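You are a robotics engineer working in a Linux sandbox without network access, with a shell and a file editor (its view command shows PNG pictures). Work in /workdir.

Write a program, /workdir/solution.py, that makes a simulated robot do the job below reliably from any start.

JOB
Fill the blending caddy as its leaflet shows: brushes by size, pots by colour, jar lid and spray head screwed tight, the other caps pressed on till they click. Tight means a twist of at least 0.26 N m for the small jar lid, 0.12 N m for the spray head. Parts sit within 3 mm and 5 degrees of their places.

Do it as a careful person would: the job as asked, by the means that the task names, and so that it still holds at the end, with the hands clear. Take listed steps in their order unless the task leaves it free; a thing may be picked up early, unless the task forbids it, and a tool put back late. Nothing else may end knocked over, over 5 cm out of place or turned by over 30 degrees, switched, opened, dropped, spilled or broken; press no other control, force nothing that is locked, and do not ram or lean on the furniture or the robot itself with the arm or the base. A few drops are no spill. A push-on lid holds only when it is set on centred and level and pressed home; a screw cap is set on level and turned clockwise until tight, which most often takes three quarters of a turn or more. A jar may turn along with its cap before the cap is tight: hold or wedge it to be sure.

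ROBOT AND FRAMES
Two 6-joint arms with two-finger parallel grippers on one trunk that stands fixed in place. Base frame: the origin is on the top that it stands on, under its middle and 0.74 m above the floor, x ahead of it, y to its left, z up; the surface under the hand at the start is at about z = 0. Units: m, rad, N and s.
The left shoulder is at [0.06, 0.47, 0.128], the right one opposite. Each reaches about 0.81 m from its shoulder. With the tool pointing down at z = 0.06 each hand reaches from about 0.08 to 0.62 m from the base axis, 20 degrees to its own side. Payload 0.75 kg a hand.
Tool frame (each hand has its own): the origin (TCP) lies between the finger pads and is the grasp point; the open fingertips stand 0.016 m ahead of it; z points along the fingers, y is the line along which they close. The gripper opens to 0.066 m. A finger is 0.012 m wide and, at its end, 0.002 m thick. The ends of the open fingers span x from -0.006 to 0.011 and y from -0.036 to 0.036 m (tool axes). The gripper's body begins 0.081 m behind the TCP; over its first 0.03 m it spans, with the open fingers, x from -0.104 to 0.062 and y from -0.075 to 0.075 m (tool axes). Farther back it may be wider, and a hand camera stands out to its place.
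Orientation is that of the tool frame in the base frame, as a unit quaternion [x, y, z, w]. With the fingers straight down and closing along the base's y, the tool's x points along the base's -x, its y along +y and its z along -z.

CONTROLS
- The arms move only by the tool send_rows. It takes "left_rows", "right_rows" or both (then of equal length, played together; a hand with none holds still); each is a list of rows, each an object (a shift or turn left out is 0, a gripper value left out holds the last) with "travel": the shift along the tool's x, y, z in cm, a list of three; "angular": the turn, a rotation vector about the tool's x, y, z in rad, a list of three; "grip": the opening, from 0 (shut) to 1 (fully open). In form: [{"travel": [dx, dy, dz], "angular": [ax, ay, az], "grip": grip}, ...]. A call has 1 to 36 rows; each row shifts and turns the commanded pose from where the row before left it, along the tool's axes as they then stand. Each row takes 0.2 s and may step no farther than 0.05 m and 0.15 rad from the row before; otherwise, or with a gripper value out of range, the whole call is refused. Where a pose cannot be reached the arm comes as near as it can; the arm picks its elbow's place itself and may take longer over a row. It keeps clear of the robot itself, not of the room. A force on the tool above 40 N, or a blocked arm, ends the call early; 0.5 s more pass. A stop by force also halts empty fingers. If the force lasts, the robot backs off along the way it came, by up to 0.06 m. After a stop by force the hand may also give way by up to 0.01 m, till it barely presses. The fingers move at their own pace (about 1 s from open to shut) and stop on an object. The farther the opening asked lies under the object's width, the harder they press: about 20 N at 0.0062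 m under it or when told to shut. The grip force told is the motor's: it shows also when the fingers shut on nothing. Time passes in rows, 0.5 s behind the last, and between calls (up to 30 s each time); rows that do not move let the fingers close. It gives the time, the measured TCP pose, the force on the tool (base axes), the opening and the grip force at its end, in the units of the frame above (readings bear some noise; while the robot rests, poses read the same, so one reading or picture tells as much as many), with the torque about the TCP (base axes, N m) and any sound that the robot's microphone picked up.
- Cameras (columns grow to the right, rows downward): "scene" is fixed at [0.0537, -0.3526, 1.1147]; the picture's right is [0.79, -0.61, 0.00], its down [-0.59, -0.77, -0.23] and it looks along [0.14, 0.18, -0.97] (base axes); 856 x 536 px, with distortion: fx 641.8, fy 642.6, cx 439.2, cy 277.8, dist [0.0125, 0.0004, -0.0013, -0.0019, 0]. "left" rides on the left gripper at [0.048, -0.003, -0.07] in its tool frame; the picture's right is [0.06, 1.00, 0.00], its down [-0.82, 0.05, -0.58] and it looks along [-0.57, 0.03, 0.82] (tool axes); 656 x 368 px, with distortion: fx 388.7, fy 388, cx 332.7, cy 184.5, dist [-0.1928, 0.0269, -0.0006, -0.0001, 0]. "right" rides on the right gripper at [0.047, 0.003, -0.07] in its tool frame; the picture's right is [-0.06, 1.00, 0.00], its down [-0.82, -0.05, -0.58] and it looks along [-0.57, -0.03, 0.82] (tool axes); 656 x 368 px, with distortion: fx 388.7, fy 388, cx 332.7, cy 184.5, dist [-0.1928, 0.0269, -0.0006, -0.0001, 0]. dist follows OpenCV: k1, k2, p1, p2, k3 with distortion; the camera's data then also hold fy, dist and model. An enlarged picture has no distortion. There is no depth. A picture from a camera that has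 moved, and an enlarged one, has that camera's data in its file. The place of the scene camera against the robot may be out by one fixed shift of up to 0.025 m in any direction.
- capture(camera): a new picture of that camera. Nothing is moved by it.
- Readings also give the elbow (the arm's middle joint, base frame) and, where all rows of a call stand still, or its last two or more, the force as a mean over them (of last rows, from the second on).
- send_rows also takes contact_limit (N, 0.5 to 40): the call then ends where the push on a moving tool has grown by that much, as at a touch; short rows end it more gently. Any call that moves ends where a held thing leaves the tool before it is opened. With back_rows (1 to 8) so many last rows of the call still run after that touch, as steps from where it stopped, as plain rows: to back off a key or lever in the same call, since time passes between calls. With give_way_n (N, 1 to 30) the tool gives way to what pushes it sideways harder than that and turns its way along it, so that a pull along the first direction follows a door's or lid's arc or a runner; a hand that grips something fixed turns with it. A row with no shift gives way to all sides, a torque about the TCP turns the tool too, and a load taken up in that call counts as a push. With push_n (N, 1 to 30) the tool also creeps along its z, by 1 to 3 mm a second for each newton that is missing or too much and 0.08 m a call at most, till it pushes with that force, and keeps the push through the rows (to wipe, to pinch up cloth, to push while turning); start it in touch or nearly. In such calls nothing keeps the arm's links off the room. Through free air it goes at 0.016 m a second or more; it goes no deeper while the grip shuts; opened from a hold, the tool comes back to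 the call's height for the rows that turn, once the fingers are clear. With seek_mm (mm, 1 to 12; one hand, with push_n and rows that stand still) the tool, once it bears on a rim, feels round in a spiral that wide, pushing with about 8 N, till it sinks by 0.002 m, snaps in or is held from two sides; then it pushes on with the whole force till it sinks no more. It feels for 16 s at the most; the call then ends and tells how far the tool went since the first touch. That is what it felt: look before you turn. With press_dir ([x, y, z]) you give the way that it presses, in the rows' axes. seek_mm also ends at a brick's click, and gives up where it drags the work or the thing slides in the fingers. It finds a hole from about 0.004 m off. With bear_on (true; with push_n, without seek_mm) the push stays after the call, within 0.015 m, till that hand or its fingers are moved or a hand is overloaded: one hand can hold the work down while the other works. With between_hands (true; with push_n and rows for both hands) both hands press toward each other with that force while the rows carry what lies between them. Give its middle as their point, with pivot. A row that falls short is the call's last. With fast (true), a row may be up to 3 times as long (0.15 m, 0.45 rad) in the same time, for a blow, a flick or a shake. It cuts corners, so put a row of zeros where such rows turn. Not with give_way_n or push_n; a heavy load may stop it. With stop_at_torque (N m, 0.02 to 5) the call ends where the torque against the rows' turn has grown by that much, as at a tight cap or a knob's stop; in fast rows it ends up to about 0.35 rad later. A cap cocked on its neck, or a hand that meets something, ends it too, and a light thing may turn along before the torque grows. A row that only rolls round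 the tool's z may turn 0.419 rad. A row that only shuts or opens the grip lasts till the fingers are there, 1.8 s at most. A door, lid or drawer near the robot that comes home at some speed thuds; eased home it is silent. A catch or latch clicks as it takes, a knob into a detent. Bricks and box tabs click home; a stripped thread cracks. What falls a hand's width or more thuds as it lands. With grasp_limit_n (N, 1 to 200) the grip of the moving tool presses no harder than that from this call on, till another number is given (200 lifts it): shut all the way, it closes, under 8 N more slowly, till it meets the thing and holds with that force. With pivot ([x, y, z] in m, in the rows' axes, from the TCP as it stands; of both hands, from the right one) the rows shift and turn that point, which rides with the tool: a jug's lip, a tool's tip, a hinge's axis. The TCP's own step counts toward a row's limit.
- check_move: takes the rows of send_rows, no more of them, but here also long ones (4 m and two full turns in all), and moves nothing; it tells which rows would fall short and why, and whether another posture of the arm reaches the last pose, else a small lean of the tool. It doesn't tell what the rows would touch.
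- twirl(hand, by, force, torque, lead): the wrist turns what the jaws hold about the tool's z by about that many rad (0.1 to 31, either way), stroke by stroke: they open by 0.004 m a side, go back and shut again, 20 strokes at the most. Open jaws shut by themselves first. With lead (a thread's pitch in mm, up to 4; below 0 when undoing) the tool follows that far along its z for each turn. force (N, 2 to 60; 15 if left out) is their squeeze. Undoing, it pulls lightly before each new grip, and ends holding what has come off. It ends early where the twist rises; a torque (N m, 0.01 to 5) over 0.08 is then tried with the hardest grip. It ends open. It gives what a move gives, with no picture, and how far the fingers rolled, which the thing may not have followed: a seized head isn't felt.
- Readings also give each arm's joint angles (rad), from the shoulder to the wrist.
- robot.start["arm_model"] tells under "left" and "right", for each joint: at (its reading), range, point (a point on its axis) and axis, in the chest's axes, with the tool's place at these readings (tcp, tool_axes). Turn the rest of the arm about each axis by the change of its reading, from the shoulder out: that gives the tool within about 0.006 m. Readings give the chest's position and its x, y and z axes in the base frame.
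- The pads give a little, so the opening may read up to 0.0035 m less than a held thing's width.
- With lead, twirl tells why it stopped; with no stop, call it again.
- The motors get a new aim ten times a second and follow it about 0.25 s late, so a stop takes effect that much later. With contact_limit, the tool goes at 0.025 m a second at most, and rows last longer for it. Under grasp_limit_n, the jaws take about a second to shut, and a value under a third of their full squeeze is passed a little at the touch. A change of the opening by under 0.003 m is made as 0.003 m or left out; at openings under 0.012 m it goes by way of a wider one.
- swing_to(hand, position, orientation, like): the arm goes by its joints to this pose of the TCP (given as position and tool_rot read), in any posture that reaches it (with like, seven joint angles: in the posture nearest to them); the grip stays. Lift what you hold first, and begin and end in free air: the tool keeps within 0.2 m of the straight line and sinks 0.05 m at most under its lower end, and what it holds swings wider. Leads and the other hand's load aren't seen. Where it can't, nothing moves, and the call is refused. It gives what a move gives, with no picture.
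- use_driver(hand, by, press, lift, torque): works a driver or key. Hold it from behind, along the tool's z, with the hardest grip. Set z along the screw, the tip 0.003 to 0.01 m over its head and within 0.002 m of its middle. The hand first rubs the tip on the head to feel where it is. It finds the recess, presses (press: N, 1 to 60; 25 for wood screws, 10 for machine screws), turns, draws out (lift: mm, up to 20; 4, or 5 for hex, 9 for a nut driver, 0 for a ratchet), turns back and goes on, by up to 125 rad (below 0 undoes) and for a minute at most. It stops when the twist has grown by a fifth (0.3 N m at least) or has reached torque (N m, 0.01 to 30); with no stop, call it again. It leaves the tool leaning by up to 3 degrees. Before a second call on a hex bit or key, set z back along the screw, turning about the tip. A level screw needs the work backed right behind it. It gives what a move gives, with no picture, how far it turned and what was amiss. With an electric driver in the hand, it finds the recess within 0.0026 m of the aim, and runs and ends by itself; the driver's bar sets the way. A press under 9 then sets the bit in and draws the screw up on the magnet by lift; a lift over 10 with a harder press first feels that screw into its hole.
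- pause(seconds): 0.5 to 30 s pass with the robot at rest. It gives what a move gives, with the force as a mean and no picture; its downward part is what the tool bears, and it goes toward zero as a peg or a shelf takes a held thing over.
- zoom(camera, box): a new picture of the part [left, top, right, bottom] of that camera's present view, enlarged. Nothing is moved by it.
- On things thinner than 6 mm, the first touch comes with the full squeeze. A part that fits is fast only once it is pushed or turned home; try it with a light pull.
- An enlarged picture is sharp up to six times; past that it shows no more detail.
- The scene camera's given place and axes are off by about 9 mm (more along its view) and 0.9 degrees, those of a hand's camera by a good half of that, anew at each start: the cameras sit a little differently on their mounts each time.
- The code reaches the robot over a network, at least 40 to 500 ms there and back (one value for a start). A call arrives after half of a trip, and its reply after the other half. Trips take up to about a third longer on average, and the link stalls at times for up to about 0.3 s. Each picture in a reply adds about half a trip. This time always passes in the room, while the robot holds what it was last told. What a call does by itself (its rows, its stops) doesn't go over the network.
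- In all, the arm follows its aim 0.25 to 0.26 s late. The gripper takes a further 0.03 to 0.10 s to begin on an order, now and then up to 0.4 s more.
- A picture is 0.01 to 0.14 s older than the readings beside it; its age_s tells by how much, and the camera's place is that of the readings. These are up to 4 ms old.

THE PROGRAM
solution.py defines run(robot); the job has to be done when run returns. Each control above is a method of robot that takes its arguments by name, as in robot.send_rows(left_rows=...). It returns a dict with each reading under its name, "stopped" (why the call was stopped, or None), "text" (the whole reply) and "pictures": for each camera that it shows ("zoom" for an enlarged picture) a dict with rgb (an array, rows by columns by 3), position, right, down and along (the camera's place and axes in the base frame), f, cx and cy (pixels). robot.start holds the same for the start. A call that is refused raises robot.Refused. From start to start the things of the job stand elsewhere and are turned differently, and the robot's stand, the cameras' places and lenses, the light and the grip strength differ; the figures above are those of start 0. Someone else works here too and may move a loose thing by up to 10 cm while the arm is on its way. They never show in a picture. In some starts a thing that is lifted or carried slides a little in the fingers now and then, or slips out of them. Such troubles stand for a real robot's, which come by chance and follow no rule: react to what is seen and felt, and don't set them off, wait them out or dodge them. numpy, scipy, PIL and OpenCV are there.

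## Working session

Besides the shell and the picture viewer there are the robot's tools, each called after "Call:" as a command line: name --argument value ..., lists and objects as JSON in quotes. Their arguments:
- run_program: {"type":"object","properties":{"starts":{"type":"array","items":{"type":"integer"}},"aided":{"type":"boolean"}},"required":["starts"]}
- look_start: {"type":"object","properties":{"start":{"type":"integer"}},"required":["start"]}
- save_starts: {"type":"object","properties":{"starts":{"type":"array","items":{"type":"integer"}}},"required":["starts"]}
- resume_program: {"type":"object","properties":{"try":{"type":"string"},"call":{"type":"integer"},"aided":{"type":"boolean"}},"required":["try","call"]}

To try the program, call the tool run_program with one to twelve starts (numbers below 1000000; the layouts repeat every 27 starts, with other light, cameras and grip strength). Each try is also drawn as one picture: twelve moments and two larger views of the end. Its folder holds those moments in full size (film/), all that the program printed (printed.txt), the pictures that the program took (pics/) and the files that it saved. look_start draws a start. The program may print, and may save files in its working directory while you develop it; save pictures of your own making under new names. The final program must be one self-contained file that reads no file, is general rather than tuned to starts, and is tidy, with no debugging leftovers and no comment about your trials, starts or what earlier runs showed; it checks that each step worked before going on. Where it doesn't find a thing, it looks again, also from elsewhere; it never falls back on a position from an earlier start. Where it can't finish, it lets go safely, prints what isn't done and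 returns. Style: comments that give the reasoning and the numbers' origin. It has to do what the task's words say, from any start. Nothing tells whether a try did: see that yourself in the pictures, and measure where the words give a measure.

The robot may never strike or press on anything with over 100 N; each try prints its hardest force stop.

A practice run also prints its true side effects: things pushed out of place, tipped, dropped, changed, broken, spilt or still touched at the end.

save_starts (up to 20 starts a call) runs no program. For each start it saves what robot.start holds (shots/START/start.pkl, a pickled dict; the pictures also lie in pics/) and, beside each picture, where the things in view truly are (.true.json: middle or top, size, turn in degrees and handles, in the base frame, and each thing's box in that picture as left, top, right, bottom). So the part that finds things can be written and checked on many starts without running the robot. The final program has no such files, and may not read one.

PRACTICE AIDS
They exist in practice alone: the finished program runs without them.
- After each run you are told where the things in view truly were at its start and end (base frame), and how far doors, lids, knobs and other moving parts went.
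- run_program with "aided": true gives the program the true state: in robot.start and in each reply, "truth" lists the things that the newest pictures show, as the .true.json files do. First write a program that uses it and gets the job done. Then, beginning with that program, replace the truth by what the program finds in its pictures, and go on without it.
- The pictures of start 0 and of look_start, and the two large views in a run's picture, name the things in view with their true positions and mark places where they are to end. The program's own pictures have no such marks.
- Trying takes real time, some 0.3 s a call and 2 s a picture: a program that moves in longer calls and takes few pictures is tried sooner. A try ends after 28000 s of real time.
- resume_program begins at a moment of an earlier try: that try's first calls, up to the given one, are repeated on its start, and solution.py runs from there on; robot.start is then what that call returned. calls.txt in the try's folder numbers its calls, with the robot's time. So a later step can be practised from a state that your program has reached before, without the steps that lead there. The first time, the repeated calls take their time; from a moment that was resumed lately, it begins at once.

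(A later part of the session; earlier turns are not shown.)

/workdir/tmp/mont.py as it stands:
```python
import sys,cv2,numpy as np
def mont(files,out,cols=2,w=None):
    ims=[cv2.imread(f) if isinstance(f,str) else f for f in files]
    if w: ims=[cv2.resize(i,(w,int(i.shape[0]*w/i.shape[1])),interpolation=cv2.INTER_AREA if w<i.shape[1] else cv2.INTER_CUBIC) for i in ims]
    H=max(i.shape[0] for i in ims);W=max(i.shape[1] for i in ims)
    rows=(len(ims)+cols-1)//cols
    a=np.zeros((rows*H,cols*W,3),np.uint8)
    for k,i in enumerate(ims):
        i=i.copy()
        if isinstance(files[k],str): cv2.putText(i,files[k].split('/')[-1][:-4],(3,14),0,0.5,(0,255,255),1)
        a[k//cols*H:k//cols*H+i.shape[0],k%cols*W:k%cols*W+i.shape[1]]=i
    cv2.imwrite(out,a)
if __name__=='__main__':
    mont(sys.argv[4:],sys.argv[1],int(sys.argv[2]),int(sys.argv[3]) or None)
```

Call:
run_program --starts '[305,319,320,321,322,300,301,302,303,306,297,298]' --aided true

```text
start 305: the program ran to its end; ended at 2856 s after 2069 calls; force stops 0; side effects: none; picture: runs/069_start305/film.png
truly, at the start (base frame, m): blending caddy middle [0.295, -0.27, 0.045], turned -90.0 degrees; white paint pot middle [0.275, -0.071, 0.022], turned -47.0 degrees; teal paint pot middle [0.076, -0.084, 0.022], turned -55.0 degrees; blue paint pot middle [0.159, -0.061, 0.022], turned 132.0 degrees; purple paint pot middle [0.297, 0.0, 0.022], turned -96.0 degrees; small mist bottle middle [0.522, -0.255, 0.037], turned -86.0 degrees; small retarder jar middle [0.534, 0.107, 0.031], turned -168.0 degrees; brush bridge middle [0.361, -0.45, 0.005], turned -1.0 degrees; white blending brush middle [0.366, -0.606, 0.018], turned 90.0 degrees; green blending brush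 middle [0.367, -0.503, 0.019], turned 90.0 degrees; blue blending brush middle [0.368, -0.713, 0.02], turned 90.0 degrees; red blending brush middle [0.371, -0.556, 0.021], turned 90.0 degrees; black blending brush middle [0.374, -0.66, 0.021], turned 90.0 degrees; white pot lid middle [0.176, 0.046, 0.006], turned -106.0 degrees; teal pot lid middle [0.355, -0.08, 0.006], turned -90.0 degrees; blue pot lid middle [0.071, 0.101, 0.006], turned -35.0 degrees
truly, at the end (base frame, m): blending caddy middle [0.295, -0.27, 0.045], turned -90.0 degrees; white paint pot middle [0.23, -0.17, 0.034], turned -49.0 degrees; teal paint pot middle [0.23, -0.236, 0.034], turned -174.0 degrees; blue paint pot middle [0.23, -0.302, 0.034], turned 102.0 degrees; purple paint pot middle [0.231, -0.368, 0.034], turned 129.0 degrees; small mist bottle middle [0.298, -0.179, 0.049], turned -150.0 degrees; small retarder jar middle [0.298, -0.271, 0.043], turned -118.0 degrees; rinse cup middle [0.298, -0.359, 0.045], turned -46.0 degrees; brush bridge middle [0.37, -0.269, 0.079], turned -90.0 degrees; white blending brush middle [0.369, -0.175, 0.116], turned 90.0 degrees; green blending brush middle [0.369, -0.211, 0.117], turned 91.0 degrees; blue blending brush middle [0.37, -0.253, 0.119], turned 89.0 degrees; red blending brush middle [0.369, -0.304, 0.122], turned 90.0 degrees; black blending brush middle [0.369, -0.359, 0.124], turned 89.0 degrees; white pot lid middle [0.23, -0.17, 0.053], turned 180.0 degrees; teal pot lid middle [0.23, -0.236, 0.053], turned -105.0 degrees
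whi 0.8/0/-0 | gre 2.0/0/1 | blu 1.8/0/-1 | red 1.1/0/-0 | bla 1.5/0/-1
[c2069 p234 sim 2855 real 2956 wait 2554] cpu 182 blue brush:8- blue brush:8- blue brushx3 | ~whi cup:8- cupx2 seek:jar lid seek:jar lid jar lidx2 T0.38 spray head:1+ T0.23 closed bottle:2+ seek:teal lid seek:teal lid teal lidx2 seek:white lid | final:
c846 Trouble: the blue brush does not go in.
c1200 Trouble: the cup does not sit in the fingers as it should.
c2068 The caddy is filled.

start 319: the program ran to its end; ended at 2599 s after 1439 calls; force stops 0; side effects: none; picture: runs/069_start319/film.png
truly, at the start (base frame, m): blending caddy middle [0.295, -0.17, 0.045], turned -90.0 degrees; white paint pot middle [0.22, 0.024, 0.022], turned 86.0 degrees; teal paint pot middle [0.206, 0.113, 0.022], turned -13.0 degrees; purple paint pot middle [0.283, 0.079, 0.022], turned 100.0 degrees; small mist bottle middle [0.575, -0.035, 0.037], turned 126.0 degrees; small retarder jar middle [0.377, 0.174, 0.031], turned -64.0 degrees; rinse cup middle [0.604, -0.126, 0.033], turned -11.0 degrees; brush bridge middle [0.348, -0.355, 0.005], turned 3.0 degrees; white blending brush middle [0.317, -0.521, 0.018], turned 88.0 degrees; green blending brush middle [0.323, -0.418, 0.019], turned 88.0 degrees; blue blending brush middle [0.316, -0.628, 0.02], turned 88.0 degrees; red blending brush middle [0.325, -0.471, 0.021], turned 88.0 degrees; black blending brush middle [0.323, -0.575, 0.021], turned 88.0 degrees; white pot lid middle [0.282, 0.187, 0.006], turned -88.0 degrees; teal pot lid middle [0.464, -0.003, 0.006], turned -104.0 degrees; blue pot lid middle [0.115, 0.21, 0.006], turned -28.0 degrees
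truly, at the end (base frame, m): blending caddy middle [0.295, -0.17, 0.045], turned -90.0 degrees; white paint pot middle [0.23, -0.071, 0.034], turned 74.0 degrees; teal paint pot middle [0.23, -0.136, 0.034], turned -101.0 degrees; blue paint pot middle [0.231, -0.202, 0.034], turned 74.0 degrees; purple paint pot middle [0.231, -0.268, 0.034], turned -8.0 degrees; small mist bottle middle [0.298, -0.079, 0.049], turned 12.0 degrees; small retarder jar middle [0.298, -0.171, 0.043], turned 80.0 degrees; rinse cup middle [0.299, -0.259, 0.045], turned -72.0 degrees; brush bridge middle [0.37, -0.17, 0.079], turned -90.0 degrees; white blending brush middle [0.37, -0.076, 0.116], turned 90.0 degrees; green blending brush middle [0.369, -0.112, 0.117], turned 89.0 degrees; blue blending brush middle [0.37, -0.155, 0.119], turned 90.0 degrees; red blending brush middle [0.37, -0.203, 0.122], turned 88.0 degrees; black blending brush middle [0.369, -0.26, 0.124], turned 91.0 degrees; white pot lid middle [0.23, -0.071, 0.053], turned 152.0 degrees; teal pot lid middle [0.23, -0.136, 0.053], turned -74.0 degrees
whi 1.3/0/-0 | gre 1.1/0/-1 | blu 0.3/0/-0 | red 0.7/0/-2 | bla 1.3/0/1
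[c1439 p208 sim 2598 real 2756 wait 2349] cpu 166 | ~bla ~red ~blu ~red ~whi seek:jar lid T0.46 closed jar:2+ T0.24 closed bottle:8- closed bottlex2 seek:purple lid seek:blue lid | final:
c1438 The caddy is filled.

start 320: the program ran to its end; ended at 2255 s after 1627 calls; force stops 0; side effects: none; picture: runs/069_start320/film.png
truly, at the start (base frame, m): blending caddy middle [0.295, -0.27, 0.045], turned -90.0 degrees; white paint pot middle [0.227, -0.086, 0.022], turned -96.0 degrees; teal paint pot middle [0.175, -0.014, 0.022], turned -127.0 degrees; blue paint pot middle [0.056, -0.123, 0.022], turned -136.0 degrees; purple paint pot middle [0.288, -0.005, 0.022], turned -91.0 degrees; small mist bottle middle [0.541, -0.104, 0.037], turned -96.0 degrees; small retarder jar middle [0.39, 0.087, 0.031], turned -105.0 degrees; rinse cup middle [0.552, -0.241, 0.033], turned 151.0 degrees; brush bridge middle [0.334, -0.469, 0.005], turned 0.0 degrees; white blending brush middle [0.316, -0.628, 0.018], turned 91.0 degrees; green blending brush middle [0.315, -0.525, 0.019], turned 91.0 degrees; blue blending brush middle [0.321, -0.735, 0.02], turned 91.0 degrees; red blending brush middle [0.32, -0.578, 0.021], turned 91.0 degrees; black blending brush middle [0.325, -0.682, 0.021], turned 91.0 degrees; white pot lid middle [0.304, 0.089, 0.006], turned -86.0 degrees; teal pot lid middle [0.375, -0.085, 0.006], turned -97.0 degrees
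truly, at the end (base frame, m): blending caddy middle [0.295, -0.27, 0.045], turned -90.0 degrees; white paint pot middle [0.231, -0.171, 0.034], turned 173.0 degrees; teal paint pot middle [0.229, -0.238, 0.034], turned -142.0 degrees; blue paint pot middle [0.23, -0.304, 0.034], turned 119.0 degrees; purple paint pot middle [0.229, -0.369, 0.034], turned -121.0 degrees; small mist bottle middle [0.298, -0.181, 0.049], turned 94.0 degrees; small retarder jar middle [0.299, -0.27, 0.043], turned 55.0 degrees; rinse cup middle [0.297, -0.361, 0.045], turned -179.0 degrees; brush bridge middle [0.37, -0.271, 0.079], turned -90.0 degrees; white blending brush middle [0.37, -0.176, 0.116], turned 90.0 degrees; green blending brush middle [0.369, -0.213, 0.117], turned 90.0 degrees; blue blending brush middle [0.369, -0.255, 0.119], turned 90.0 degrees; red blending brush middle [0.369, -0.304, 0.122], turned 90.0 degrees; black blending brush middle [0.369, -0.361, 0.124], turned 90.0 degrees; white pot lid middle [0.231, -0.171, 0.053], turned 169.0 degrees; teal pot lid middle [0.229, -0.238, 0.053], turned -97.0 degrees
whi 0.8/0/0 | gre 1.2/0/0 | blu 1.1/0/0 | red 0.9/0/0 | bla 1.0/0/0
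[c1627 p272 sim 2255 real 2557 wait 2051] cpu 206 | ~bla ~red ~gre ~whi ~gre seek:jar lid T0.35 closed jar:7+ T0.25 seek:white lid | final:
c617 Trouble: the fingers closed to 43 mm on the jar.
c656 Trouble: the fingers closed to 43 mm on the jar.
c935 Trouble: the spray head keeps swinging in the fingers.
c937 Trouble: the spray head cannot be put down as it is held.
c939 Trouble: the spray head cannot be put down as it is held.
c941 Trouble: the spray head cannot be put down as it is held.
c943 Trouble: the spray head cannot be put down as it is held.
c1626 The caddy is filled.

start 321: the program ran to its end; ended at 2142 s after 1487 calls; force stops 0; side effects: none; picture: runs/069_start321/film.png
truly, at the start (base frame, m): blending caddy middle [0.272, -0.17, 0.045], turned 93.0 degrees; white paint pot middle [0.294, 0.02, 0.022], turned -82.0 degrees; teal paint pot middle [0.089, 0.033, 0.022], turned -95.0 degrees; blue paint pot middle [0.07, -0.065, 0.022], turned 121.0 degrees; purple paint pot middle [0.185, 0.034, 0.022], turned -89.0 degrees; small mist bottle middle [0.496, 0.242, 0.037], turned 2.0 degrees; small retarder jar middle [0.435, 0.138, 0.031], turned -71.0 degrees; rinse cup middle [0.61, 0.015, 0.033], turned 90.0 degrees; brush bridge middle [0.334, -0.357, 0.005], turned 0.0 degrees; white blending brush middle [0.349, -0.52, 0.018], turned 87.0 degrees; green blending brush middle [0.357, -0.418, 0.019], turned 87.0 degrees; blue blending brush middle [0.346, -0.627, 0.02], turned 87.0 degrees; red blending brush middle [0.358, -0.471, 0.021], turned 87.0 degrees; black blending brush middle [0.355, -0.575, 0.021], turned 87.0 degrees; white pot lid middle [0.323, 0.19, 0.006], turned -65.0 degrees; teal pot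 lid middle [0.419, 0.003, 0.006], turned -106.0 degrees
truly, at the end (base frame, m): blending caddy middle [0.272, -0.17, 0.045], turned 93.0 degrees; white paint pot middle [0.342, -0.265, 0.034], turned -33.0 degrees; teal paint pot middle [0.339, -0.198, 0.034], turned -106.0 degrees; blue paint pot middle [0.334, -0.134, 0.034], turned 150.0 degrees; purple paint pot middle [0.332, -0.068, 0.034], turned -97.0 degrees; small mist bottle middle [0.273, -0.26, 0.049], turned -125.0 degrees; small retarder jar middle [0.27, -0.171, 0.043], turned 4.0 degrees; rinse cup middle [0.264, -0.081, 0.045], turned 4.0 degrees; brush bridge middle [0.197, -0.175, 0.079], turned 93.0 degrees; white blending brush middle [0.202, -0.271, 0.116], turned -87.0 degrees; green blending brush middle [0.201, -0.232, 0.117], turned -87.0 degrees; blue blending brush middle [0.199, -0.19, 0.119], turned -87.0 degrees; red blending brush middle [0.195, -0.142, 0.122], turned -84.0 degrees; black blending brush middle [0.192, -0.084, 0.124], turned -86.0 degrees; white pot lid middle [0.342, -0.265, 0.053], turned 103.0 degrees; teal pot lid middle [0.339, -0.198, 0.053], turned -13.0 degrees
whi 1.9/0/-0 | gre 0.9/0/-0 | blu 1.2/0/-0 | red 1.6/0/3 | bla 0.5/0/1
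[c1487 p225 sim 2141 real 2511 wait 2032] cpu 220 | ~blu bottle:8- bottlex2 T0.48 closed jar:1+ spray head:1+ T0.30 seek:blue lid seek:teal lid white lidx2 | final:
c671 Trouble: the bottle does not sit in the fingers as it should.
c1185 Trouble: the right arm fell short by 0.034 m.
c1486 The caddy is filled.

start 322: the program ran to its end; ended at 2791 s after 1549 calls; force stops 0; side effects: none; picture: runs/069_start322/film.png
truly, at the start (base frame, m): blending caddy middle [0.295, -0.12, 0.045], turned -90.0 degrees; white paint pot middle [0.14, -0.031, 0.022], turned 23.0 degrees; teal paint pot middle [0.056, 0.089, 0.022], turned 160.0 degrees; blue paint pot middle [0.141, 0.085, 0.022], turned -98.0 degrees; purple paint pot middle [0.221, 0.108, 0.022], turned 170.0 degrees; small mist bottle middle [0.559, 0.152, 0.037], turned -12.0 degrees; small retarder jar middle [0.352, 0.212, 0.031], turned -75.0 degrees; rinse cup middle [0.537, 0.28, 0.033], turned -119.0 degrees; brush bridge middle [0.345, -0.308, 0.005], turned 0.0 degrees; white blending brush middle [0.292, -0.468, 0.018], turned 83.0 degrees; green blending brush middle [0.305, -0.366, 0.019], turned 83.0 degrees; blue blending brush middle [0.282, -0.574, 0.02], turned 83.0 degrees; red blending brush middle [0.304, -0.419, 0.021], turned 83.0 degrees; black blending brush middle [0.294, -0.522, 0.021], turned 83.0 degrees; white pot lid middle [0.257, 0.183, 0.006], turned 51.0 degrees; teal pot lid middle [0.314, 0.074, 0.006], turned 161.0 degrees
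truly, at the end (base frame, m): blending caddy middle [0.295, -0.12, 0.045], turned -90.0 degrees; white paint pot middle [0.231, -0.021, 0.034], turned 24.0 degrees; teal paint pot middle [0.23, -0.088, 0.034], turned -94.0 degrees; blue paint pot middle [0.231, -0.153, 0.034], turned 173.0 degrees; purple paint pot middle [0.229, -0.22, 0.034], turned 79.0 degrees; small mist bottle middle [0.297, -0.031, 0.049], turned 109.0 degrees; small retarder jar middle [0.298, -0.12, 0.043], turned -169.0 degrees; rinse cup middle [0.298, -0.209, 0.045], turned -163.0 degrees; brush bridge middle [0.37, -0.12, 0.079], turned -90.0 degrees; white blending brush middle [0.369, -0.023, 0.116], turned 90.0 degrees; green blending brush middle [0.368, -0.063, 0.117], turned 89.0 degrees; blue blending brush middle [0.369, -0.105, 0.119], turned 90.0 degrees; red blending brush middle [0.371, -0.154, 0.122], turned 90.0 degrees; black blending brush middle [0.369, -0.21, 0.124], turned 91.0 degrees; white pot lid middle [0.231, -0.021, 0.053], turned -51.0 degrees; teal pot lid middle [0.23, -0.088, 0.053], turned 146.0 degrees
whi 2.3/0/0 | gre 2.0/0/-1 | blu 1.0/0/0 | red 1.0/0/0 | bla 1.0/0/1
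[c1549 p209 sim 2790 real 2890 wait 2476] cpu 165 | ~bla ~red ~blu ~whi seek:jar lid seek:jar lid jar lidx2 T0.36 closed jar:8- closed jar:3+ closed jarx2 spray head:3+ T0.23 | final:
c586 Trouble: the fingers closed to 43 mm on the jar.
c1548 The caddy is filled.

start 300: the program ran to its end; ended at 2047 s after 1503 calls; force stops 0; side effects: none; picture: runs/069_start300/film.png
truly, at the start (base frame, m): blending caddy middle [0.256, -0.122, 0.045], turned -94.0 degrees; white paint pot middle [0.191, 0.068, 0.022], turned -170.0 degrees; teal paint pot middle [0.157, 0.129, 0.022], turned 7.0 degrees; blue paint pot middle [0.051, -0.102, 0.022], turned -154.0 degrees; purple paint pot middle [0.134, 0.069, 0.022], turned -87.0 degrees; small mist bottle middle [0.55, 0.081, 0.037], turned -28.0 degrees; small retarder jar middle [0.385, 0.235, 0.031], turned 24.0 degrees; rinse cup middle [0.521, -0.058, 0.033], turned -119.0 degrees; brush bridge middle [0.259, -0.313, 0.005], turned 0.0 degrees; white blending brush middle [0.32, -0.469, 0.018], turned 89.0 degrees; green blending brush middle [0.324, -0.366, 0.019], turned 89.0 degrees; blue blending brush middle [0.32, -0.576, 0.02], turned 89.0 degrees; red blending brush middle [0.327, -0.419, 0.021], turned 89.0 degrees; black blending brush middle [0.327, -0.523, 0.021], turned 89.0 degrees; white pot lid middle [0.214, 0.229, 0.006], turned -88.0 degrees; teal pot lid middle [0.36, 0.076, 0.006], turned -94.0 degrees
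truly, at the end (base frame, m): blending caddy middle [0.256, -0.122, 0.045], turned -94.0 degrees; white paint pot middle [0.198, -0.02, 0.034], turned 126.0 degrees; teal paint pot middle [0.193, -0.086, 0.034], turned -116.0 degrees; blue paint pot middle [0.188, -0.151, 0.034], turned -53.0 degrees; purple paint pot middle [0.184, -0.218, 0.034], turned -160.0 degrees; small mist bottle middle [0.265, -0.033, 0.049], turned 106.0 degrees; small retarder jar middle [0.258, -0.122, 0.043], turned -67.0 degrees; rinse cup middle [0.252, -0.212, 0.045], turned 177.0 degrees; brush bridge middle [0.33, -0.127, 0.079], turned -94.0 degrees; white blending brush middle [0.336, -0.031, 0.116], turned 87.0 degrees; green blending brush middle [0.334, -0.069, 0.117], turned 87.0 degrees; blue blending brush middle [0.331, -0.113, 0.119], turned 86.0 degrees; red blending brush middle [0.328, -0.16, 0.122], turned 85.0 degrees; black blending brush middle [0.324, -0.216, 0.124], turned 87.0 degrees; white pot lid middle [0.198, -0.02, 0.053], turned 149.0 degrees; teal pot lid middle [0.193, -0.086, 0.053], turned -112.0 degrees
whi 1.0/0/0 | gre 0.7/0/0 | blu 1.6/0/-1 | red 0.9/0/-2 | bla 1.5/0/0
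[c1503 p227 sim 2047 real 2414 wait 1945] cpu 179 | ~red ~whi ~red ~whi ~whi seek:jar lid seek:jar lid jar lidx2 T0.42 closed jar:7+ spray head:2+ T0.23 seek:teal lid | final:
c645 Trouble: the jar is not where it was.
c1502 The caddy is filled.

start 301: the program ran to its end; ended at 2008 s after 1389 calls; force stops 0; side effects: none; picture: runs/069_start301/film.png
truly, at the start (base frame, m): blending caddy middle [0.301, -0.172, 0.045], turned -89.0 degrees; white paint pot middle [0.272, 0.036, 0.022], turned -86.0 degrees; teal paint pot middle [0.095, 0.094, 0.022], turned -169.0 degrees; blue paint pot middle [0.21, 0.059, 0.022], turned -109.0 degrees; purple paint pot middle [0.292, 0.094, 0.022], turned -87.0 degrees; small mist bottle middle [0.151, -0.031, 0.037], turned -20.0 degrees; small retarder jar middle [0.336, 0.168, 0.031], turned -159.0 degrees; rinse cup middle [0.502, 0.069, 0.033], turned 18.0 degrees; brush bridge middle [0.345, -0.355, 0.005], turned 0.0 degrees; white blending brush middle [0.31, -0.514, 0.018], turned 88.0 degrees; green blending brush middle [0.314, -0.411, 0.019], turned 88.0 degrees; blue blending brush middle [0.309, -0.621, 0.02], turned 88.0 degrees; red blending brush middle [0.317, -0.464, 0.021], turned 88.0 degrees; black blending brush middle [0.317, -0.568, 0.021], turned 88.0 degrees; white pot lid middle [0.246, 0.175, 0.006], turned 147.0 degrees; teal pot lid middle [0.405, 0.024, 0.006], turned -66.0 degrees
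truly, at the end (base frame, m): blending caddy middle [0.301, -0.172, 0.045], turned -89.0 degrees; white paint pot middle [0.234, -0.075, 0.034], turned -161.0 degrees; teal paint pot middle [0.235, -0.141, 0.034], turned 119.0 degrees; blue paint pot middle [0.236, -0.206, 0.034], turned 177.0 degrees; purple paint pot middle [0.238, -0.272, 0.034], turned 170.0 degrees; small mist bottle middle [0.302, -0.081, 0.049], turned 127.0 degrees; small retarder jar middle [0.304, -0.173, 0.043], turned -105.0 degrees; rinse cup middle [0.305, -0.262, 0.045], turned -161.0 degrees; brush bridge middle [0.376, -0.17, 0.079], turned -89.0 degrees; white blending brush middle [0.374, -0.075, 0.116], turned 92.0 degrees; green blending brush middle [0.374, -0.112, 0.117], turned 91.0 degrees; blue blending brush middle [0.375, -0.155, 0.119], turned 90.0 degrees; red blending brush middle [0.377, -0.204, 0.122], turned 93.0 degrees; black blending brush middle [0.377, -0.261, 0.124], turned 92.0 degrees; white pot lid middle [0.234, -0.075, 0.053], turned 28.0 degrees; teal pot lid middle [0.235, -0.141, 0.053], turned -4.0 degrees
whi 0.5/0/1 | gre 1.6/0/-0 | blu 0.8/0/-1 | red 0.5/0/2 | bla 1.0/0/1
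[c1389 p206 sim 2008 real 2293 wait 1853] cpu 170 | ~red ~blu ~gre ~gre jar:2+ seek:jar lid T1.11 T0.23 | final:
c1388 The caddy is filled.

start 302: the program ran to its end; ended at 2570 s after 1631 calls; force stops 0; side effects: none; picture: runs/069_start302/film.png
truly, at the start (base frame, m): blending caddy middle [0.256, -0.121, 0.045], turned -90.0 degrees; white paint pot middle [0.238, 0.065, 0.022], turned -88.0 degrees; teal paint pot middle [0.054, 0.092, 0.022], turned -108.0 degrees; blue paint pot middle [0.139, 0.099, 0.022], turned 142.0 degrees; purple paint pot middle [0.221, 0.148, 0.022], turned -106.0 degrees; small mist bottle middle [0.008, 0.245, 0.037], turned -82.0 degrees; small retarder jar middle [0.341, 0.26, 0.031], turned -179.0 degrees; rinse cup middle [0.306, 0.18, 0.033], turned -4.0 degrees; brush bridge middle [0.278, -0.299, 0.005], turned 0.0 degrees; white blending brush middle [0.287, -0.461, 0.018], turned 92.0 degrees; green blending brush middle [0.284, -0.358, 0.019], turned 92.0 degrees; blue blending brush middle [0.294, -0.568, 0.02], turned 92.0 degrees; red blending brush middle [0.29, -0.411, 0.021], turned 92.0 degrees; black blending brush middle [0.297, -0.514, 0.021], turned 92.0 degrees; white pot lid middle [0.222, 0.233, 0.006], turned -89.0 degrees; teal pot lid middle [0.351, 0.087, 0.006], turned -89.0 degrees
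truly, at the end (base frame, m): blending caddy middle [0.256, -0.121, 0.045], turned -90.0 degrees; white paint pot middle [0.19, -0.021, 0.034], turned 169.0 degrees; teal paint pot middle [0.19, -0.088, 0.034], turned -5.0 degrees; blue paint pot middle [0.19, -0.153, 0.034], turned 37.0 degrees; purple paint pot middle [0.19, -0.219, 0.034], turned 135.0 degrees; small mist bottle middle [0.259, -0.03, 0.049], turned -76.0 degrees; small retarder jar middle [0.259, -0.12, 0.043], turned 53.0 degrees; rinse cup middle [0.258, -0.211, 0.045], turned -109.0 degrees; brush bridge middle [0.331, -0.121, 0.079], turned -90.0 degrees; white blending brush middle [0.331, -0.025, 0.116], turned 89.0 degrees; green blending brush middle [0.331, -0.062, 0.117], turned 91.0 degrees; blue blending brush middle [0.331, -0.106, 0.119], turned 90.0 degrees; red blending brush middle [0.331, -0.155, 0.122], turned 88.0 degrees; black blending brush middle [0.33, -0.21, 0.124], turned 90.0 degrees; white pot lid middle [0.19, -0.021, 0.053], turned 155.0 degrees; teal pot lid middle [0.19, -0.088, 0.053], turned -104.0 degrees
whi 0.8/0/-1 | gre 1.6/0/1 | blu 0.5/0/-0 | red 0.5/0/-2 | bla 1.6/0/-0
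[c1631 p267 sim 2569 real 2681 wait 2227] cpu 189 | ~bla ~red ~blu ~bla ~red ~blu ~gre ~bla ~blu ~gre ~whi ~bla ~blu ~bla ~blu ~bla T0.38 closed jar:3+ spray head:1+ T0.23 seek:purple lid seek:teal lid | final:
c1414 Trouble: the right arm fell short by 0.031 m.
c1630 The caddy is filled.

start 303: the program ran to its end; ended at 2195 s after 1316 calls; force stops 0; side effects: none; picture: runs/069_start303/film.png
truly, at the start (base frame, m): blending caddy middle [0.295, -0.22, 0.045], turned -90.0 degrees; white paint pot middle [0.295, 0.049, 0.022], turned 167.0 degrees; teal paint pot middle [0.136, 0.025, 0.022], turned 13.0 degrees; blue paint pot middle [0.129, -0.078, 0.022], turned -3.0 degrees; purple paint pot middle [0.243, -0.012, 0.022], turned 101.0 degrees; small mist bottle middle [0.603, -0.058, 0.037], turned 23.0 degrees; small retarder jar middle [0.358, 0.109, 0.031], turned -89.0 degrees; rinse cup middle [0.467, 0.213, 0.033], turned 143.0 degrees; brush bridge middle [0.288, -0.407, 0.005], turned -1.0 degrees; white blending brush middle [0.37, -0.571, 0.018], turned 84.0 degrees; green blending brush middle [0.383, -0.468, 0.019], turned 84.0 degrees; blue blending brush middle [0.361, -0.677, 0.02], turned 84.0 degrees; red blending brush middle [0.382, -0.521, 0.021], turned 84.0 degrees; black blending brush middle [0.373, -0.625, 0.021], turned 84.0 degrees; white pot lid middle [0.264, 0.113, 0.006], turned 9.0 degrees; teal pot lid middle [0.354, -0.025, 0.006], turned -74.0 degrees
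truly, at the end (base frame, m): blending caddy middle [0.295, -0.22, 0.045], turned -90.0 degrees; white paint pot middle [0.23, -0.121, 0.034], turned 47.0 degrees; teal paint pot middle [0.231, -0.187, 0.034], turned -89.0 degrees; blue paint pot middle [0.229, -0.253, 0.034], turned -19.0 degrees; purple paint pot middle [0.229, -0.319, 0.034], turned 117.0 degrees; small mist bottle middle [0.297, -0.131, 0.049], turned 179.0 degrees; small retarder jar middle [0.298, -0.221, 0.043], turned 53.0 degrees; rinse cup middle [0.297, -0.311, 0.045], turned -35.0 degrees; brush bridge middle [0.369, -0.22, 0.079], turned -90.0 degrees; white blending brush middle [0.369, -0.125, 0.116], turned 91.0 degrees; green blending brush middle [0.368, -0.164, 0.117], turned 91.0 degrees; blue blending brush middle [0.369, -0.205, 0.119], turned 90.0 degrees; red blending brush middle [0.37, -0.254, 0.122], turned 91.0 degrees; black blending brush middle [0.37, -0.31, 0.124], turned 90.0 degrees; white pot lid middle [0.23, -0.121, 0.053], turned -111.0 degrees; teal pot lid middle [0.231, -0.187, 0.053], turned -105.0 degrees
whi 1.3/0/1 | gre 2.3/0/1 | blu 1.1/0/0 | red 0.3/0/1 | bla 0.4/0/0
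[c1316 p202 sim 2194 real 2400 wait 1959] cpu 167 bridge:1+ | ~bla ~whi ~bla ~whi cup:1+ seek:jar lid jar lidx2 T0.41 spray head:1+ T0.21 seek:teal lid | final:
c1315 The caddy is filled.

start 306: the program ran to its end; ended at 3330 s after 2086 calls; force stops 0; side effects: none; picture: runs/069_start306/film.png
truly, at the start (base frame, m): blending caddy middle [0.233, -0.181, 0.045], turned 173.0 degrees; white paint pot middle [0.253, -0.006, 0.022], turned 156.0 degrees; teal paint pot middle [0.094, 0.001, 0.022], turned -44.0 degrees; blue paint pot middle [0.186, 0.023, 0.022], turned 128.0 degrees; purple paint pot middle [0.166, 0.132, 0.022], turned 100.0 degrees; small mist bottle middle [0.583, -0.091, 0.037], turned 173.0 degrees; small retarder jar middle [0.474, 0.278, 0.031], turned -177.0 degrees; rinse cup middle [0.42, 0.193, 0.033], turned -19.0 degrees; brush bridge middle [0.257, -0.354, 0.005], turned 0.0 degrees; white blending brush middle [0.318, -0.521, 0.018], turned 92.0 degrees; green blending brush middle [0.316, -0.418, 0.019], turned 92.0 degrees; blue blending brush middle [0.325, -0.628, 0.02], turned 92.0 degrees; red blending brush middle [0.322, -0.471, 0.021], turned 92.0 degrees; black blending brush middle [0.329, -0.575, 0.021], turned 92.0 degrees; white pot lid middle [0.275, 0.185, 0.006], turned -73.0 degrees; teal pot lid middle [0.424, -0.015, 0.006], turned 111.0 degrees
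truly, at the end (base frame, m): blending caddy middle [0.202, -0.138, 0.045], turned 171.0 degrees; white paint pot middle [0.311, -0.091, 0.034], turned 148.0 degrees; teal paint pot middle [0.245, -0.08, 0.034], turned -42.0 degrees; blue paint pot middle [0.179, -0.069, 0.034], turned 117.0 degrees; purple paint pot middle [0.114, -0.059, 0.034], turned -178.0 degrees; small mist bottle middle [0.291, -0.156, 0.049], turned -125.0 degrees; small retarder jar middle [0.201, -0.142, 0.043], turned -103.0 degrees; rinse cup middle [0.112, -0.126, 0.045], turned -133.0 degrees; brush bridge middle [0.191, -0.213, 0.079], turned 171.0 degrees; white blending brush middle [0.285, -0.229, 0.116], turned 169.0 degrees; green blending brush middle [0.247, -0.223, 0.117], turned 171.0 degrees; blue blending brush middle [0.206, -0.216, 0.119], turned 171.0 degrees; red blending brush middle [0.158, -0.208, 0.122], turned 171.0 degrees; black blending brush middle [0.101, -0.199, 0.124], turned 172.0 degrees; white pot lid middle [0.311, -0.091, 0.053], turned 37.0 degrees; teal pot lid middle [0.245, -0.08, 0.053], turned 86.0 degrees
whi 2.1/0/-2 | gre 2.0/0/0 | blu 2.1/0/0 | red 2.3/0/0 | bla 1.6/0/1
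[c2086 p498 sim 3330 real 3242 wait 2701] cpu 306 | ~red ~red T0.44 spray head:1+ T0.27 seek:purple lid seek:blue lid | final:
c94 Trouble: the caddy has been moved.
c850 Trouble: the spray head does not sit in the fingers as it should.
c852 Trouble: the spray head cannot be put down as it is held.
c854 Trouble: the spray head cannot be put down as it is held.
c856 Trouble: the spray head cannot be put down as it is held.
c858 Trouble: the spray head cannot be put down as it is held.
c1013 Trouble: the spray head is nowhere to be seen.
c1097 Trouble: the spray head is nowhere to be seen.
c1179 Trouble: the spray head is nowhere to be seen.
c1265 Trouble: the spray head is nowhere to be seen.
c1349 Trouble: the spray head is nowhere to be seen.
c1448 Trouble: the spray head keeps swinging in the fingers.
c1456 Trouble: the spray head keeps swinging in the fingers.
c1466 Trouble: something is in the way under the spray head.
c1474 Trouble: the spray head keeps swinging in the fingers.
c2085 The caddy is filled.

start 297: the program ran to its end; ended at 2516 s after 1534 calls; force stops 0; side effects: none; picture: runs/069_start297/film.png
truly, at the start (base frame, m): blending caddy middle [0.295, -0.17, 0.045], turned -90.0 degrees; white paint pot middle [0.265, 0.032, 0.022], turned -83.0 degrees; teal paint pot middle [0.208, 0.104, 0.022], turned -146.0 degrees; blue paint pot middle [0.17, 0.043, 0.022], turned -89.0 degrees; purple paint pot middle [0.282, 0.102, 0.022], turned -91.0 degrees; small mist bottle middle [0.459, 0.052, 0.037], turned -173.0 degrees; small retarder jar middle [0.407, 0.203, 0.031], turned -96.0 degrees; rinse cup middle [0.477, -0.259, 0.033], turned -83.0 degrees; brush bridge middle [0.345, -0.355, 0.005], turned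 0.0 degrees; white blending brush middle [0.343, -0.514, 0.018], turned 88.0 degrees; green blending brush middle [0.348, -0.411, 0.019], turned 88.0 degrees; blue blending brush middle [0.341, -0.621, 0.02], turned 88.0 degrees; red blending brush middle [0.351, -0.465, 0.021], turned 88.0 degrees; black blending brush middle [0.349, -0.569, 0.021], turned 88.0 degrees; white pot lid middle [0.309, 0.18, 0.006], turned -82.0 degrees; teal pot lid middle [0.357, 0.02, 0.006], turned -90.0 degrees
truly, at the end (base frame, m): blending caddy middle [0.295, -0.17, 0.045], turned -90.0 degrees; white paint pot middle [0.23, -0.071, 0.034], turned -159.0 degrees; teal paint pot middle [0.23, -0.138, 0.034], turned 124.0 degrees; blue paint pot middle [0.23, -0.204, 0.034], turned -56.0 degrees; purple paint pot middle [0.229, -0.269, 0.034], turned 147.0 degrees; small mist bottle middle [0.298, -0.08, 0.049], turned -47.0 degrees; small retarder jar middle [0.297, -0.17, 0.043], turned 109.0 degrees; rinse cup middle [0.297, -0.26, 0.045], turned -23.0 degrees; brush bridge middle [0.37, -0.17, 0.079], turned -90.0 degrees; white blending brush middle [0.37, -0.076, 0.116], turned 90.0 degrees; green blending brush middle [0.37, -0.113, 0.117], turned 91.0 degrees; blue blending brush middle [0.371, -0.155, 0.119], turned 90.0 degrees; red blending brush middle [0.369, -0.204, 0.122], turned 91.0 degrees; black blending brush middle [0.37, -0.261, 0.124], turned 90.0 degrees; white pot lid middle [0.23, -0.071, 0.053], turned 159.0 degrees; teal pot lid middle [0.23, -0.138, 0.053], turned -1.0 degrees
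whi 1.0/0/-0 | gre 0.0/0/1 | blu 1.0/0/-0 | red 1.0/0/1 | bla 1.0/0/-0
[c1534 p233 sim 2516 real 2678 wait 2241] cpu 175 | ~red ~blu ~gre ~bla ~blu ~gre ~bla ~blu seek:jar lid jar lidx2 T0.37 closed jar:2+ T0.28 blue pot:8- blue potx2 seek:white lid | final:
c259 Trouble: the right arm was stopped: stopped in row 7 (right hand): the held thing left the tool; the commanded pose is now the measured one.
c1533 The caddy is filled.

start 298: the program ran to its end; ended at 2200 s after 1577 calls; force stops 0; side effects: none; picture: runs/069_start298/film.png
truly, at the start (base frame, m): blending caddy middle [0.295, -0.17, 0.045], turned -90.0 degrees; white paint pot middle [0.274, 0.019, 0.022], turned -104.0 degrees; teal paint pot middle [0.152, 0.087, 0.022], turned 11.0 degrees; blue paint pot middle [0.047, -0.141, 0.022], turned -145.0 degrees; purple paint pot middle [0.232, 0.094, 0.022], turned -112.0 degrees; small mist bottle middle [0.568, 0.124, 0.037], turned -173.0 degrees; small retarder jar middle [0.35, 0.189, 0.031], turned -89.0 degrees; rinse cup middle [0.557, -0.008, 0.033], turned -86.0 degrees; brush bridge middle [0.345, -0.355, 0.005], turned 0.0 degrees; white blending brush middle [0.32, -0.521, 0.018], turned 101.0 degrees; green blending brush middle [0.301, -0.419, 0.019], turned 101.0 degrees; blue blending brush middle [0.343, -0.625, 0.02], turned 101.0 degrees; red blending brush middle [0.316, -0.47, 0.021], turned 101.0 degrees; black blending brush middle [0.338, -0.572, 0.021], turned 101.0 degrees; white pot lid middle [0.273, 0.184, 0.006], turned -84.0 degrees; teal pot lid middle [0.376, 0.028, 0.006], turned -95.0 degrees
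truly, at the end (base frame, m): blending caddy middle [0.295, -0.17, 0.045], turned -90.0 degrees; white paint pot middle [0.23, -0.07, 0.034], turned -163.0 degrees; teal paint pot middle [0.23, -0.138, 0.034], turned -79.0 degrees; blue paint pot middle [0.231, -0.202, 0.034], turned -146.0 degrees; purple paint pot middle [0.229, -0.27, 0.034], turned 144.0 degrees; small mist bottle middle [0.297, -0.081, 0.049], turned -17.0 degrees; small retarder jar middle [0.298, -0.17, 0.043], turned 83.0 degrees; rinse cup middle [0.298, -0.26, 0.045], turned 109.0 degrees; brush bridge middle [0.37, -0.17, 0.079], turned -90.0 degrees; white blending brush middle [0.37, -0.076, 0.116], turned 89.0 degrees; green blending brush middle [0.37, -0.114, 0.117], turned 90.0 degrees; blue blending brush middle [0.368, -0.155, 0.119], turned 90.0 degrees; red blending brush middle [0.37, -0.205, 0.122], turned 89.0 degrees; black blending brush middle [0.37, -0.261, 0.124], turned 90.0 degrees; white pot lid middle [0.23, -0.07, 0.053], turned 158.0 degrees; teal pot lid middle [0.23, -0.138, 0.053], turned -4.0 degrees
whi 1.9/0/-2 | gre 1.8/0/-1 | blu 2.0/0/-1 | red 1.7/0/-2 | bla 1.9/0/-1
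[c1577 p244 sim 2199 real 2471 wait 2016] cpu 182 | ~bla ~red ~blu ~gre ~bla ~blu ~bla ~blu ~bla ~blu ~gre jar:2+ seek:jar lid T0.37 closed jar:2+ spray head:2+ T0.41 seek:blue lid | final:
c1373 Trouble: the right arm fell short by 0.033 m.
c1576 The caddy is filled.
```

```bash
cd /workdir; cat tmp/lg.sh; bash tmp/lg.sh 069_start320 605 665 | cut -c1-150; echo; bash tmp/lg.sh 069_start322 575 590 | cut -c1-150; echo; grep -h "twist" runs/069_start30{1,5}/log.txt runs/069_start298/log.txt | cut -c1-420
```

```text
#!/bin/bash
# compact view of a log: lg.sh RUN [from-call [to-call]]
awk -v a=${2:-0} -v b=${3:-99999} '{c=substr($1,2)+0; if(c>=a&&c<=b) print}' /workdir/runs/$1/log.txt | sed 's/ t[0-9]* / /; s/   */ /g; s/the \(left\|right\) tool went.*//' | grep -v '^c[0-9]* ==' | grep -v 'insert' | awk '{printf "%s%s", ($2=="take"||$2=="!!!"?"\n":" |"), ($2=="take"||$2=="!!!"?$0:substr($0,index($0,$2)))}' | sed 's/descend touch/d/g; s/turned ([^)]*)//g; s/merit /m/g; s/in hand/ih/g; s/seat moved//g; s/side ([^)]*)//g; s/clicked before //g; s/  */ /g; s/BLOCKED/B/g'; echo
 |seated cup 134/222 m0.40 off (0.7 -0.3 -0.7) (-1.0 -0.7 0.0) mid (0.3 0.3)
c607 take jar right lean 30 head 150 w 48.0 gap 7.0 at (391.4 84.7 1.3) |sight 157/318 m0.40 moved (0.2 0.9 -1.1) 
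c617 !!! Trouble: the fingers closed to 43 mm on the jar. |fit caddy 1220/1311 (0.4 0.3 -0.1) (0.0) |search jar |found {'jar': '(1.5 0.3 -0.2) up 1.00
c649 take jar right lean 30 head 90 w 48.0 gap 7.0 at (393.0 85.9 0.0) |sight 170/338 m0.40 moved (0.4 0.3 -0.1) 
c656 !!! Trouble: the fingers closed to 43 mm on the jar.

 |seated cup 135/152 m0.80 off (-0.3 -0.2 0.5) (0.0 -0.2 0.0) mid (-0.4 -0.2)
c576 take jar left lean 30 head 180 w 48.0 gap 7.0 at (351.5 215.7 1.2) |sight 172/325 m0.43 moved (1.1 -0.5 -1.8) 
c586 !!! Trouble: the fingers closed to 43 mm on the jar.

c854 t1291   twist f0.11 f0.13 f0.06 0.07 0.17 0.11 0.12 0.14 0.19 0.14 0.14 0.15 0.16 0.12 0.16 0.21 0.31 0.43 0.43 0.66 / / f0.02 f0.00 f0.14 1.24 1.23 / => 1.11
c1043 t1535   twist f0.13 f0.06 f0.05 0.09 0.10 0.05 0.12 0.18 0.15 0.09 0.07 0.15 0.15 0.14 0.11 0.17 0.14 0.08 0.07 0.20 / / f0.06 f0.12 f0.16 0.05 0.18 0.16 0.08 0.04 0.11 0.14 0.12 0.10 0.15 0.11 0.09 0.11 0.13 0.06 0.06 0.13 / / f0.11 f0.11 f0.06 0.06 0.16 0.15 0.08 0.12 0.15 0.14 0.15 0.07 0.14 0.21 0.24 0.33 0.30 0.49 / => 0.23
c1483 t2052   twist f0.13 f0.14 f0.16 0.13 0.19 0.18 0.19 0.25 0.21 0.19 0.11 0.19 0.17 0.21 0.21 0.21 0.20 0.17 0.18 0.19 / / f0.12 f0.12 f0.12 0.17 0.20 0.26 0.41 0.55 0.63 / => 0.38
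c1674 t2300   twist f0.18 f0.13 f0.11 0.13 0.13 0.19 0.10 0.16 0.19 0.20 0.18 0.13 0.15 0.18 0.13 0.12 0.15 0.15 0.20 0.16 / / f0.12 f0.11 f0.11 0.14 0.10 0.10 0.12 0.14 0.20 0.18 0.18 0.14 0.17 0.18 0.19 0.15 0.15 0.15 0.17 0.16 / / f0.08 f0.10 f0.08 0.14 0.16 0.16 0.17 0.20 0.23 0.29 0.34 0.87 / => 0.23
c949 t1404   twist f0.15 f0.09 f0.11 0.11 0.15 0.12 0.17 0.15 0.15 0.22 0.18 0.18 0.19 0.19 0.24 0.41 0.52 0.61 / => 0.37
c1187 t1672   twist f0.09 f0.09 f0.09 0.13 0.07 0.13 0.12 0.13 0.14 0.13 0.17 0.17 0.10 0.13 0.18 0.16 0.18 0.11 0.13 / / f0.14 f0.10 f0.08 0.10 0.11 0.13 0.13 0.11 0.13 0.13 0.13 0.14 0.10 0.19 0.18 0.24 0.29 0.30 0.55 0.86 / => 0.41
```

```bash
cd /workdir; bash tmp/lg.sh 069_start320 905 1030 | cut -c1-170; echo; bash tmp/lg.sh 069_start306 825 1560 | grep -v "fit caddy" | cut -c1-190
```

```text
 |d 4 -> -9.0 AIR
c918 take spray head right lean -60 head -105 w 27.4 gap 7.0 at (40.0 -230.0 17.8) |sight 127/200 m0.57 moved (0.6 1.9 -2.1) |held w 26.0 off (-0.4 -0.0 1.7) ease 1.0 |ih
c935 !!! Trouble: the spray head keeps swinging in the fingers.
c937 !!! Trouble: the spray head cannot be put down as it is held.
c939 !!! Trouble: the spray head cannot be put down as it is held.
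c941 !!! Trouble: the spray head cannot be put down as it is held.
c943 !!! Trouble: the spray head cannot be put down as it is held.

 |d 4 -> -1.3 
c836 take spray head right lean -50 head -90 w 27.4 gap 7.0 at (420.0 -330.0 17.8) |sight 107/188 m0.51 moved (1.9 1.1 -2.1) |held w 25.3 off (-0.2 0.0 -1.0) ease 1.0 |ih 73/113 slip (0.2 -0
c850 !!! Trouble: the spray head does not sit in the fingers as it should.
c852 !!! Trouble: the spray head cannot be put down as it is held.
c854 !!! Trouble: the spray head cannot be put down as it is held.
c856 !!! Trouble: the spray head cannot be put down as it is held.
c1433 take spray head left lean -80 head -90 w 27.4 gap 7.0 at (199.7 -92.0 42.1) |sight 108/189 m0.40 moved (-1.4 0.7 0.1) |held w 25.9 off (0.6 0.0 -0.5) ease 1.0 |ih 140/166 slip (0.1 -29
c1448 !!! Trouble: the spray head keeps swinging in the fingers. |ih 62/146 slip (-0.1 28.8 -1.8) (3.7 0.3 -3.9) w 25.9 |ih 142/166 slip (0.1 -29.0 1.7) (-5.2 -0.5 1.7) w 25.9 |ih 66/147 sli
c1456 !!! Trouble: the spray head keeps swinging in the fingers. |ih 69/149 slip (-0.1 0.2 -0.3) (-0.0 -0.1 0.0) w 25.9 |d 4 -> 10.6 
c1466 !!! Trouble: something is in the way under the spray head. |ih 126/169 slip (0.1 -24.0 1.8) (-5.0 -0.3 2.1) w 25.9 |ih 70/147 slip (-0.1 23.0 -1.7) (3.4 0.1 -4.2) w 25.9 |ih 125/169 sl
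c1520 take spray head left lean -50 head -75 w 27.4 gap 7.0 at (249.7 80.5 18.4) |sight 144/200 m0.68 moved (0.2 1.3 -1.2) |held w 25.6 off (1.1 -0.0 -1.1) ease 1.0 |ih 65/118 slip (-0.1 0.9
```

```bash
cd /workdir; awk '{c=substr($1,2)+0; if(c>=868&&c<=1060) print}' runs/069_start320/log.txt | grep -v "fit caddy" | cut -d' ' -f1,3- | cut -c1-150; echo; awk '{c=substr($1,2)+0; if(c>=800&&c<=1560) print}' runs/069_start306/log.txt | grep -v "fit caddy" | cut -d' ' -f1,3- | cut -c1-150
```

```text
c871   descend touch 11 -> 13.7 side (-0.4 -0.6) BLOCKED
c871   tap
c876   descend touch 11 -> 13.7 side (-0.4 -0.1) BLOCKED
c876   tap
c889   descend touch 11 -> -0.5 side (1.4 -0.4)
c892   seated closed jar 110/146 merit 0.58 off (-2.4 -1.3 0.1) (-1.1 0.6 0.0) mid (-2.0 -0.7)
c892 == spray head
c892  take spray head right lean -110 head -75 w 3.7 gap 7.0 at (436.1 -207.0 18.2)
c894   sight 51/59 merit 0.77 moved (1.4 1.3 -0.2) turned (0.1 -0.0 -0.5)
c899   held w 2.9 off (1.2 -0.0 -4.1) ease 1.0
c903   in hand 51/71 slip (-0.3 -0.6 0.4) (-0.1 -0.3 0.4) w 2.9
c916   descend touch 4 -> -9.0 side (-0.1 -0.7) AIR
c918  take spray head right lean -60 head -105 w 27.4 gap 7.0 at (40.0 -230.0 17.8)
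c920   sight 127/200 merit 0.57 moved (0.6 1.9 -2.1) turned (0.2 1.4 1.9)
c928   held w 26.0 off (-0.4 -0.0 1.7) ease 1.0
c931   in hand 65/120 slip (-0.9 18.7 -1.2) (-2.8 1.0 2.1) w 26.0
c933   in hand 27/139 slip (1.6 -18.4 2.1) (2.2 -0.5 -2.0) w 26.0
c935   in hand 65/120 slip (-1.7 18.6 -2.2) (-1.2 0.6 2.3) w 26.0
c935 !!! Trouble: the spray head keeps swinging in the fingers.
c937 !!! Trouble: the spray head cannot be put down as it is held.
c939 !!! Trouble: the spray head cannot be put down as it is held.
c941 !!! Trouble: the spray head cannot be put down as it is held.
c943 !!! Trouble: the spray head cannot be put down as it is held.
c1033   descend touch 195 -> 21.8 side (0.2 0.7) BLOCKED
c1045 search spray head

c811   descend touch 15 -> -0.5 side (-0.3 -0.1)
c814   seated closed jar 87/98 merit 0.61 off (-0.2 -0.3 0.4) (-0.6 0.1 0.0) mid (-0.2 0.1)
c814 == spray head
c814  take spray head right lean -80 head -90 w 27.4 gap 7.0 at (495.0 -122.3 18.4)
c816   sight 112/183 merit 0.48 moved (-1.0 -1.2 -0.2) turned (0.4 -0.1 -0.4)
c821   held w 25.9 off (1.7 0.0 0.1) ease 1.0
c824   in hand 81/150 slip (0.2 -0.1 1.1) (-1.9 -0.4 1.7) w 25.9
c834   descend touch 4 -> -1.3 side (0.5 0.3)
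c836  take spray head right lean -50 head -90 w 27.4 gap 7.0 at (420.0 -330.0 17.8)
c838   sight 107/188 merit 0.51 moved (1.9 1.1 -2.1) turned (0.8 0.0 -0.4)
c846   held w 25.3 off (-0.2 0.0 -1.0) ease 1.0
c849   in hand 73/113 slip (0.2 -0.3 0.3) (-2.1 -0.3 -0.6) w 25.3
c849  insert spray head ease 1.0
c850   in hand 64/114 slip (0.3 12.5 0.3) (0.0 -0.0 2.9) w 25.3
c850 !!! Trouble: the spray head does not sit in the fingers as it should.
c852 !!! Trouble: the spray head cannot be put down as it is held.
c854 !!! Trouble: the spray head cannot be put down as it is held.
c856 !!! Trouble: the spray head cannot be put down as it is held.
c858 !!! Trouble: the spray head cannot be put down as it is held.
c929   descend touch 193 -> 57.4 side (-0.4 0.2) BLOCKED
c943 search spray head
c1013  found {'spray head': '(0.0 0.0 0.0) up 0.98 z 0.129 LOST'}
c1013 !!! Trouble: the spray head is nowhere to be seen.
c1026 search spray head
c1097  found {'spray head': '(0.0 0.0 0.0) up 0.98 z 0.129 LOST'}
c1097 !!! Trouble: the spray head is nowhere to be seen.
c1109 search spray head
c1179  found {'spray head': '(0.0 0.0 0.0) up 0.98 z 0.129 LOST'}
c1179 !!! Trouble: the spray head is nowhere to be seen.
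c1192 search spray head
c1265  found {'spray head': '(0.0 0.0 0.0) up 0.98 z 0.129 LOST'}
c1265 !!! Trouble: the spray head is nowhere to be seen.
c1278 search spray head
c1349  found {'spray head': '(0.0 0.0 0.0) up 0.98 z 0.129 LOST'}
c1349 !!! Trouble: the spray head is nowhere to be seen.
c1361 search spray head
c1433  found {'spray head': '(-89.4 70.0 -92.5) up -0.25 z 0.036'}
c1433 == spray head
c1433  take spray head left lean -80 head -90 w 27.4 gap 7.0 at (199.7 -92.0 42.1)
c1436   sight 108/189 merit 0.40 moved (-1.4 0.7 0.1) turned (-0.3 -0.1 1.1)
c1441   held w 25.9 off (0.6 0.0 -0.5) ease 1.0
c1444   in hand 140/166 slip (0.1 -29.5 1.4) (-5.3 -0.6 0.2) w 25.9
c1446   in hand 64/146 slip (-0.1 28.8 -1.7) (3.5 0.3 -3.8) w 25.9
c1448   in hand 140/166 slip (0.1 -28.9 1.7) (-5.0 -0.5 1.5) w 25.9
c1448 !!! Trouble: the spray head keeps swinging in the fingers.
c1452   in hand 62/146 slip (-0.1 28.8 -1.8) (3.7 0.3 -3.9) w 25.9
c1454   in hand 142/166 slip (0.1 -29.0 1.7) (-5.2 -0.5 1.7) w 25.9
c1456   in hand 66/147 slip (-0.1 29.4 -1.7) (3.4 0.4 -3.9) w 25.9
c1456 !!! Trouble: the spray head keeps swinging in the fingers.
c1460   in hand 69/149 slip (-0.1 0.2 -0.3) (-0.0 -0.1 0.0) w 25.9
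c1466   descend touch 4 -> 10.6 side (-0.6 1.3)
c1466 !!! Trouble: something is in the way under the spray head.
c1470   in hand 126/169 slip (0.1 -24.0 1.8) (-5.0 -0.3 2.1) w 25.9
c1472   in hand 70/147 slip (-0.1 23.0 -1.7) (3.4 0.1 -4.2) w 25.9
c1474   in hand 125/169 slip (0.0 -22.9 1.7) (-4.6 -0.2 2.4) w 25.9
c1474 !!! Trouble: the spray head keeps swinging in the fingers.
c1478   in hand 137/166 slip (0.1 0.0 -0.3) (0.1 -0.2 0.0) w 25.9
c1489   descend touch 4 -> -1.0 side (-0.5 0.4)
c1503 search spray head
c1520  found {'spray head': '(0.2 -0.0 0.4) up -0.23 z 0.013'}
c1520 == spray head
c1520  take spray head left lean -50 head -75 w 27.4 gap 7.0 at (249.7 80.5 18.4)
c1522   sight 144/200 merit 0.68 moved (0.2 1.3 -1.2) turned (-0.9 1.1 0.6)
c1527   held w 25.6 off (1.1 -0.0 -1.1) ease 1.0
c1530   in hand 65/118 slip (-0.1 0.9 -0.1) (-0.7 -0.7 -0.5) w 25.6
c1530  insert spray head ease 0.8
c1531   in hand 65/119 slip (0.1 -0.0 0.1) (-0.1 -0.0 0.0) w 25.6
c1531   caddy 65/68 seat moved (0.2 0.7 0.1)
```

```bash
cd /workdir; python3 tmp/mont.py tmp/m.png 3 560 runs/069_start306/c1444_held.jpg runs/069_start306/c1446_held.jpg runs/069_start306/c0850_held.jpg runs/069_start320/c0931_held.jpg runs/069_start320/c0933_held.jpg runs/069_start306/c0849_held.jpg
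```

```text
(no output)
```

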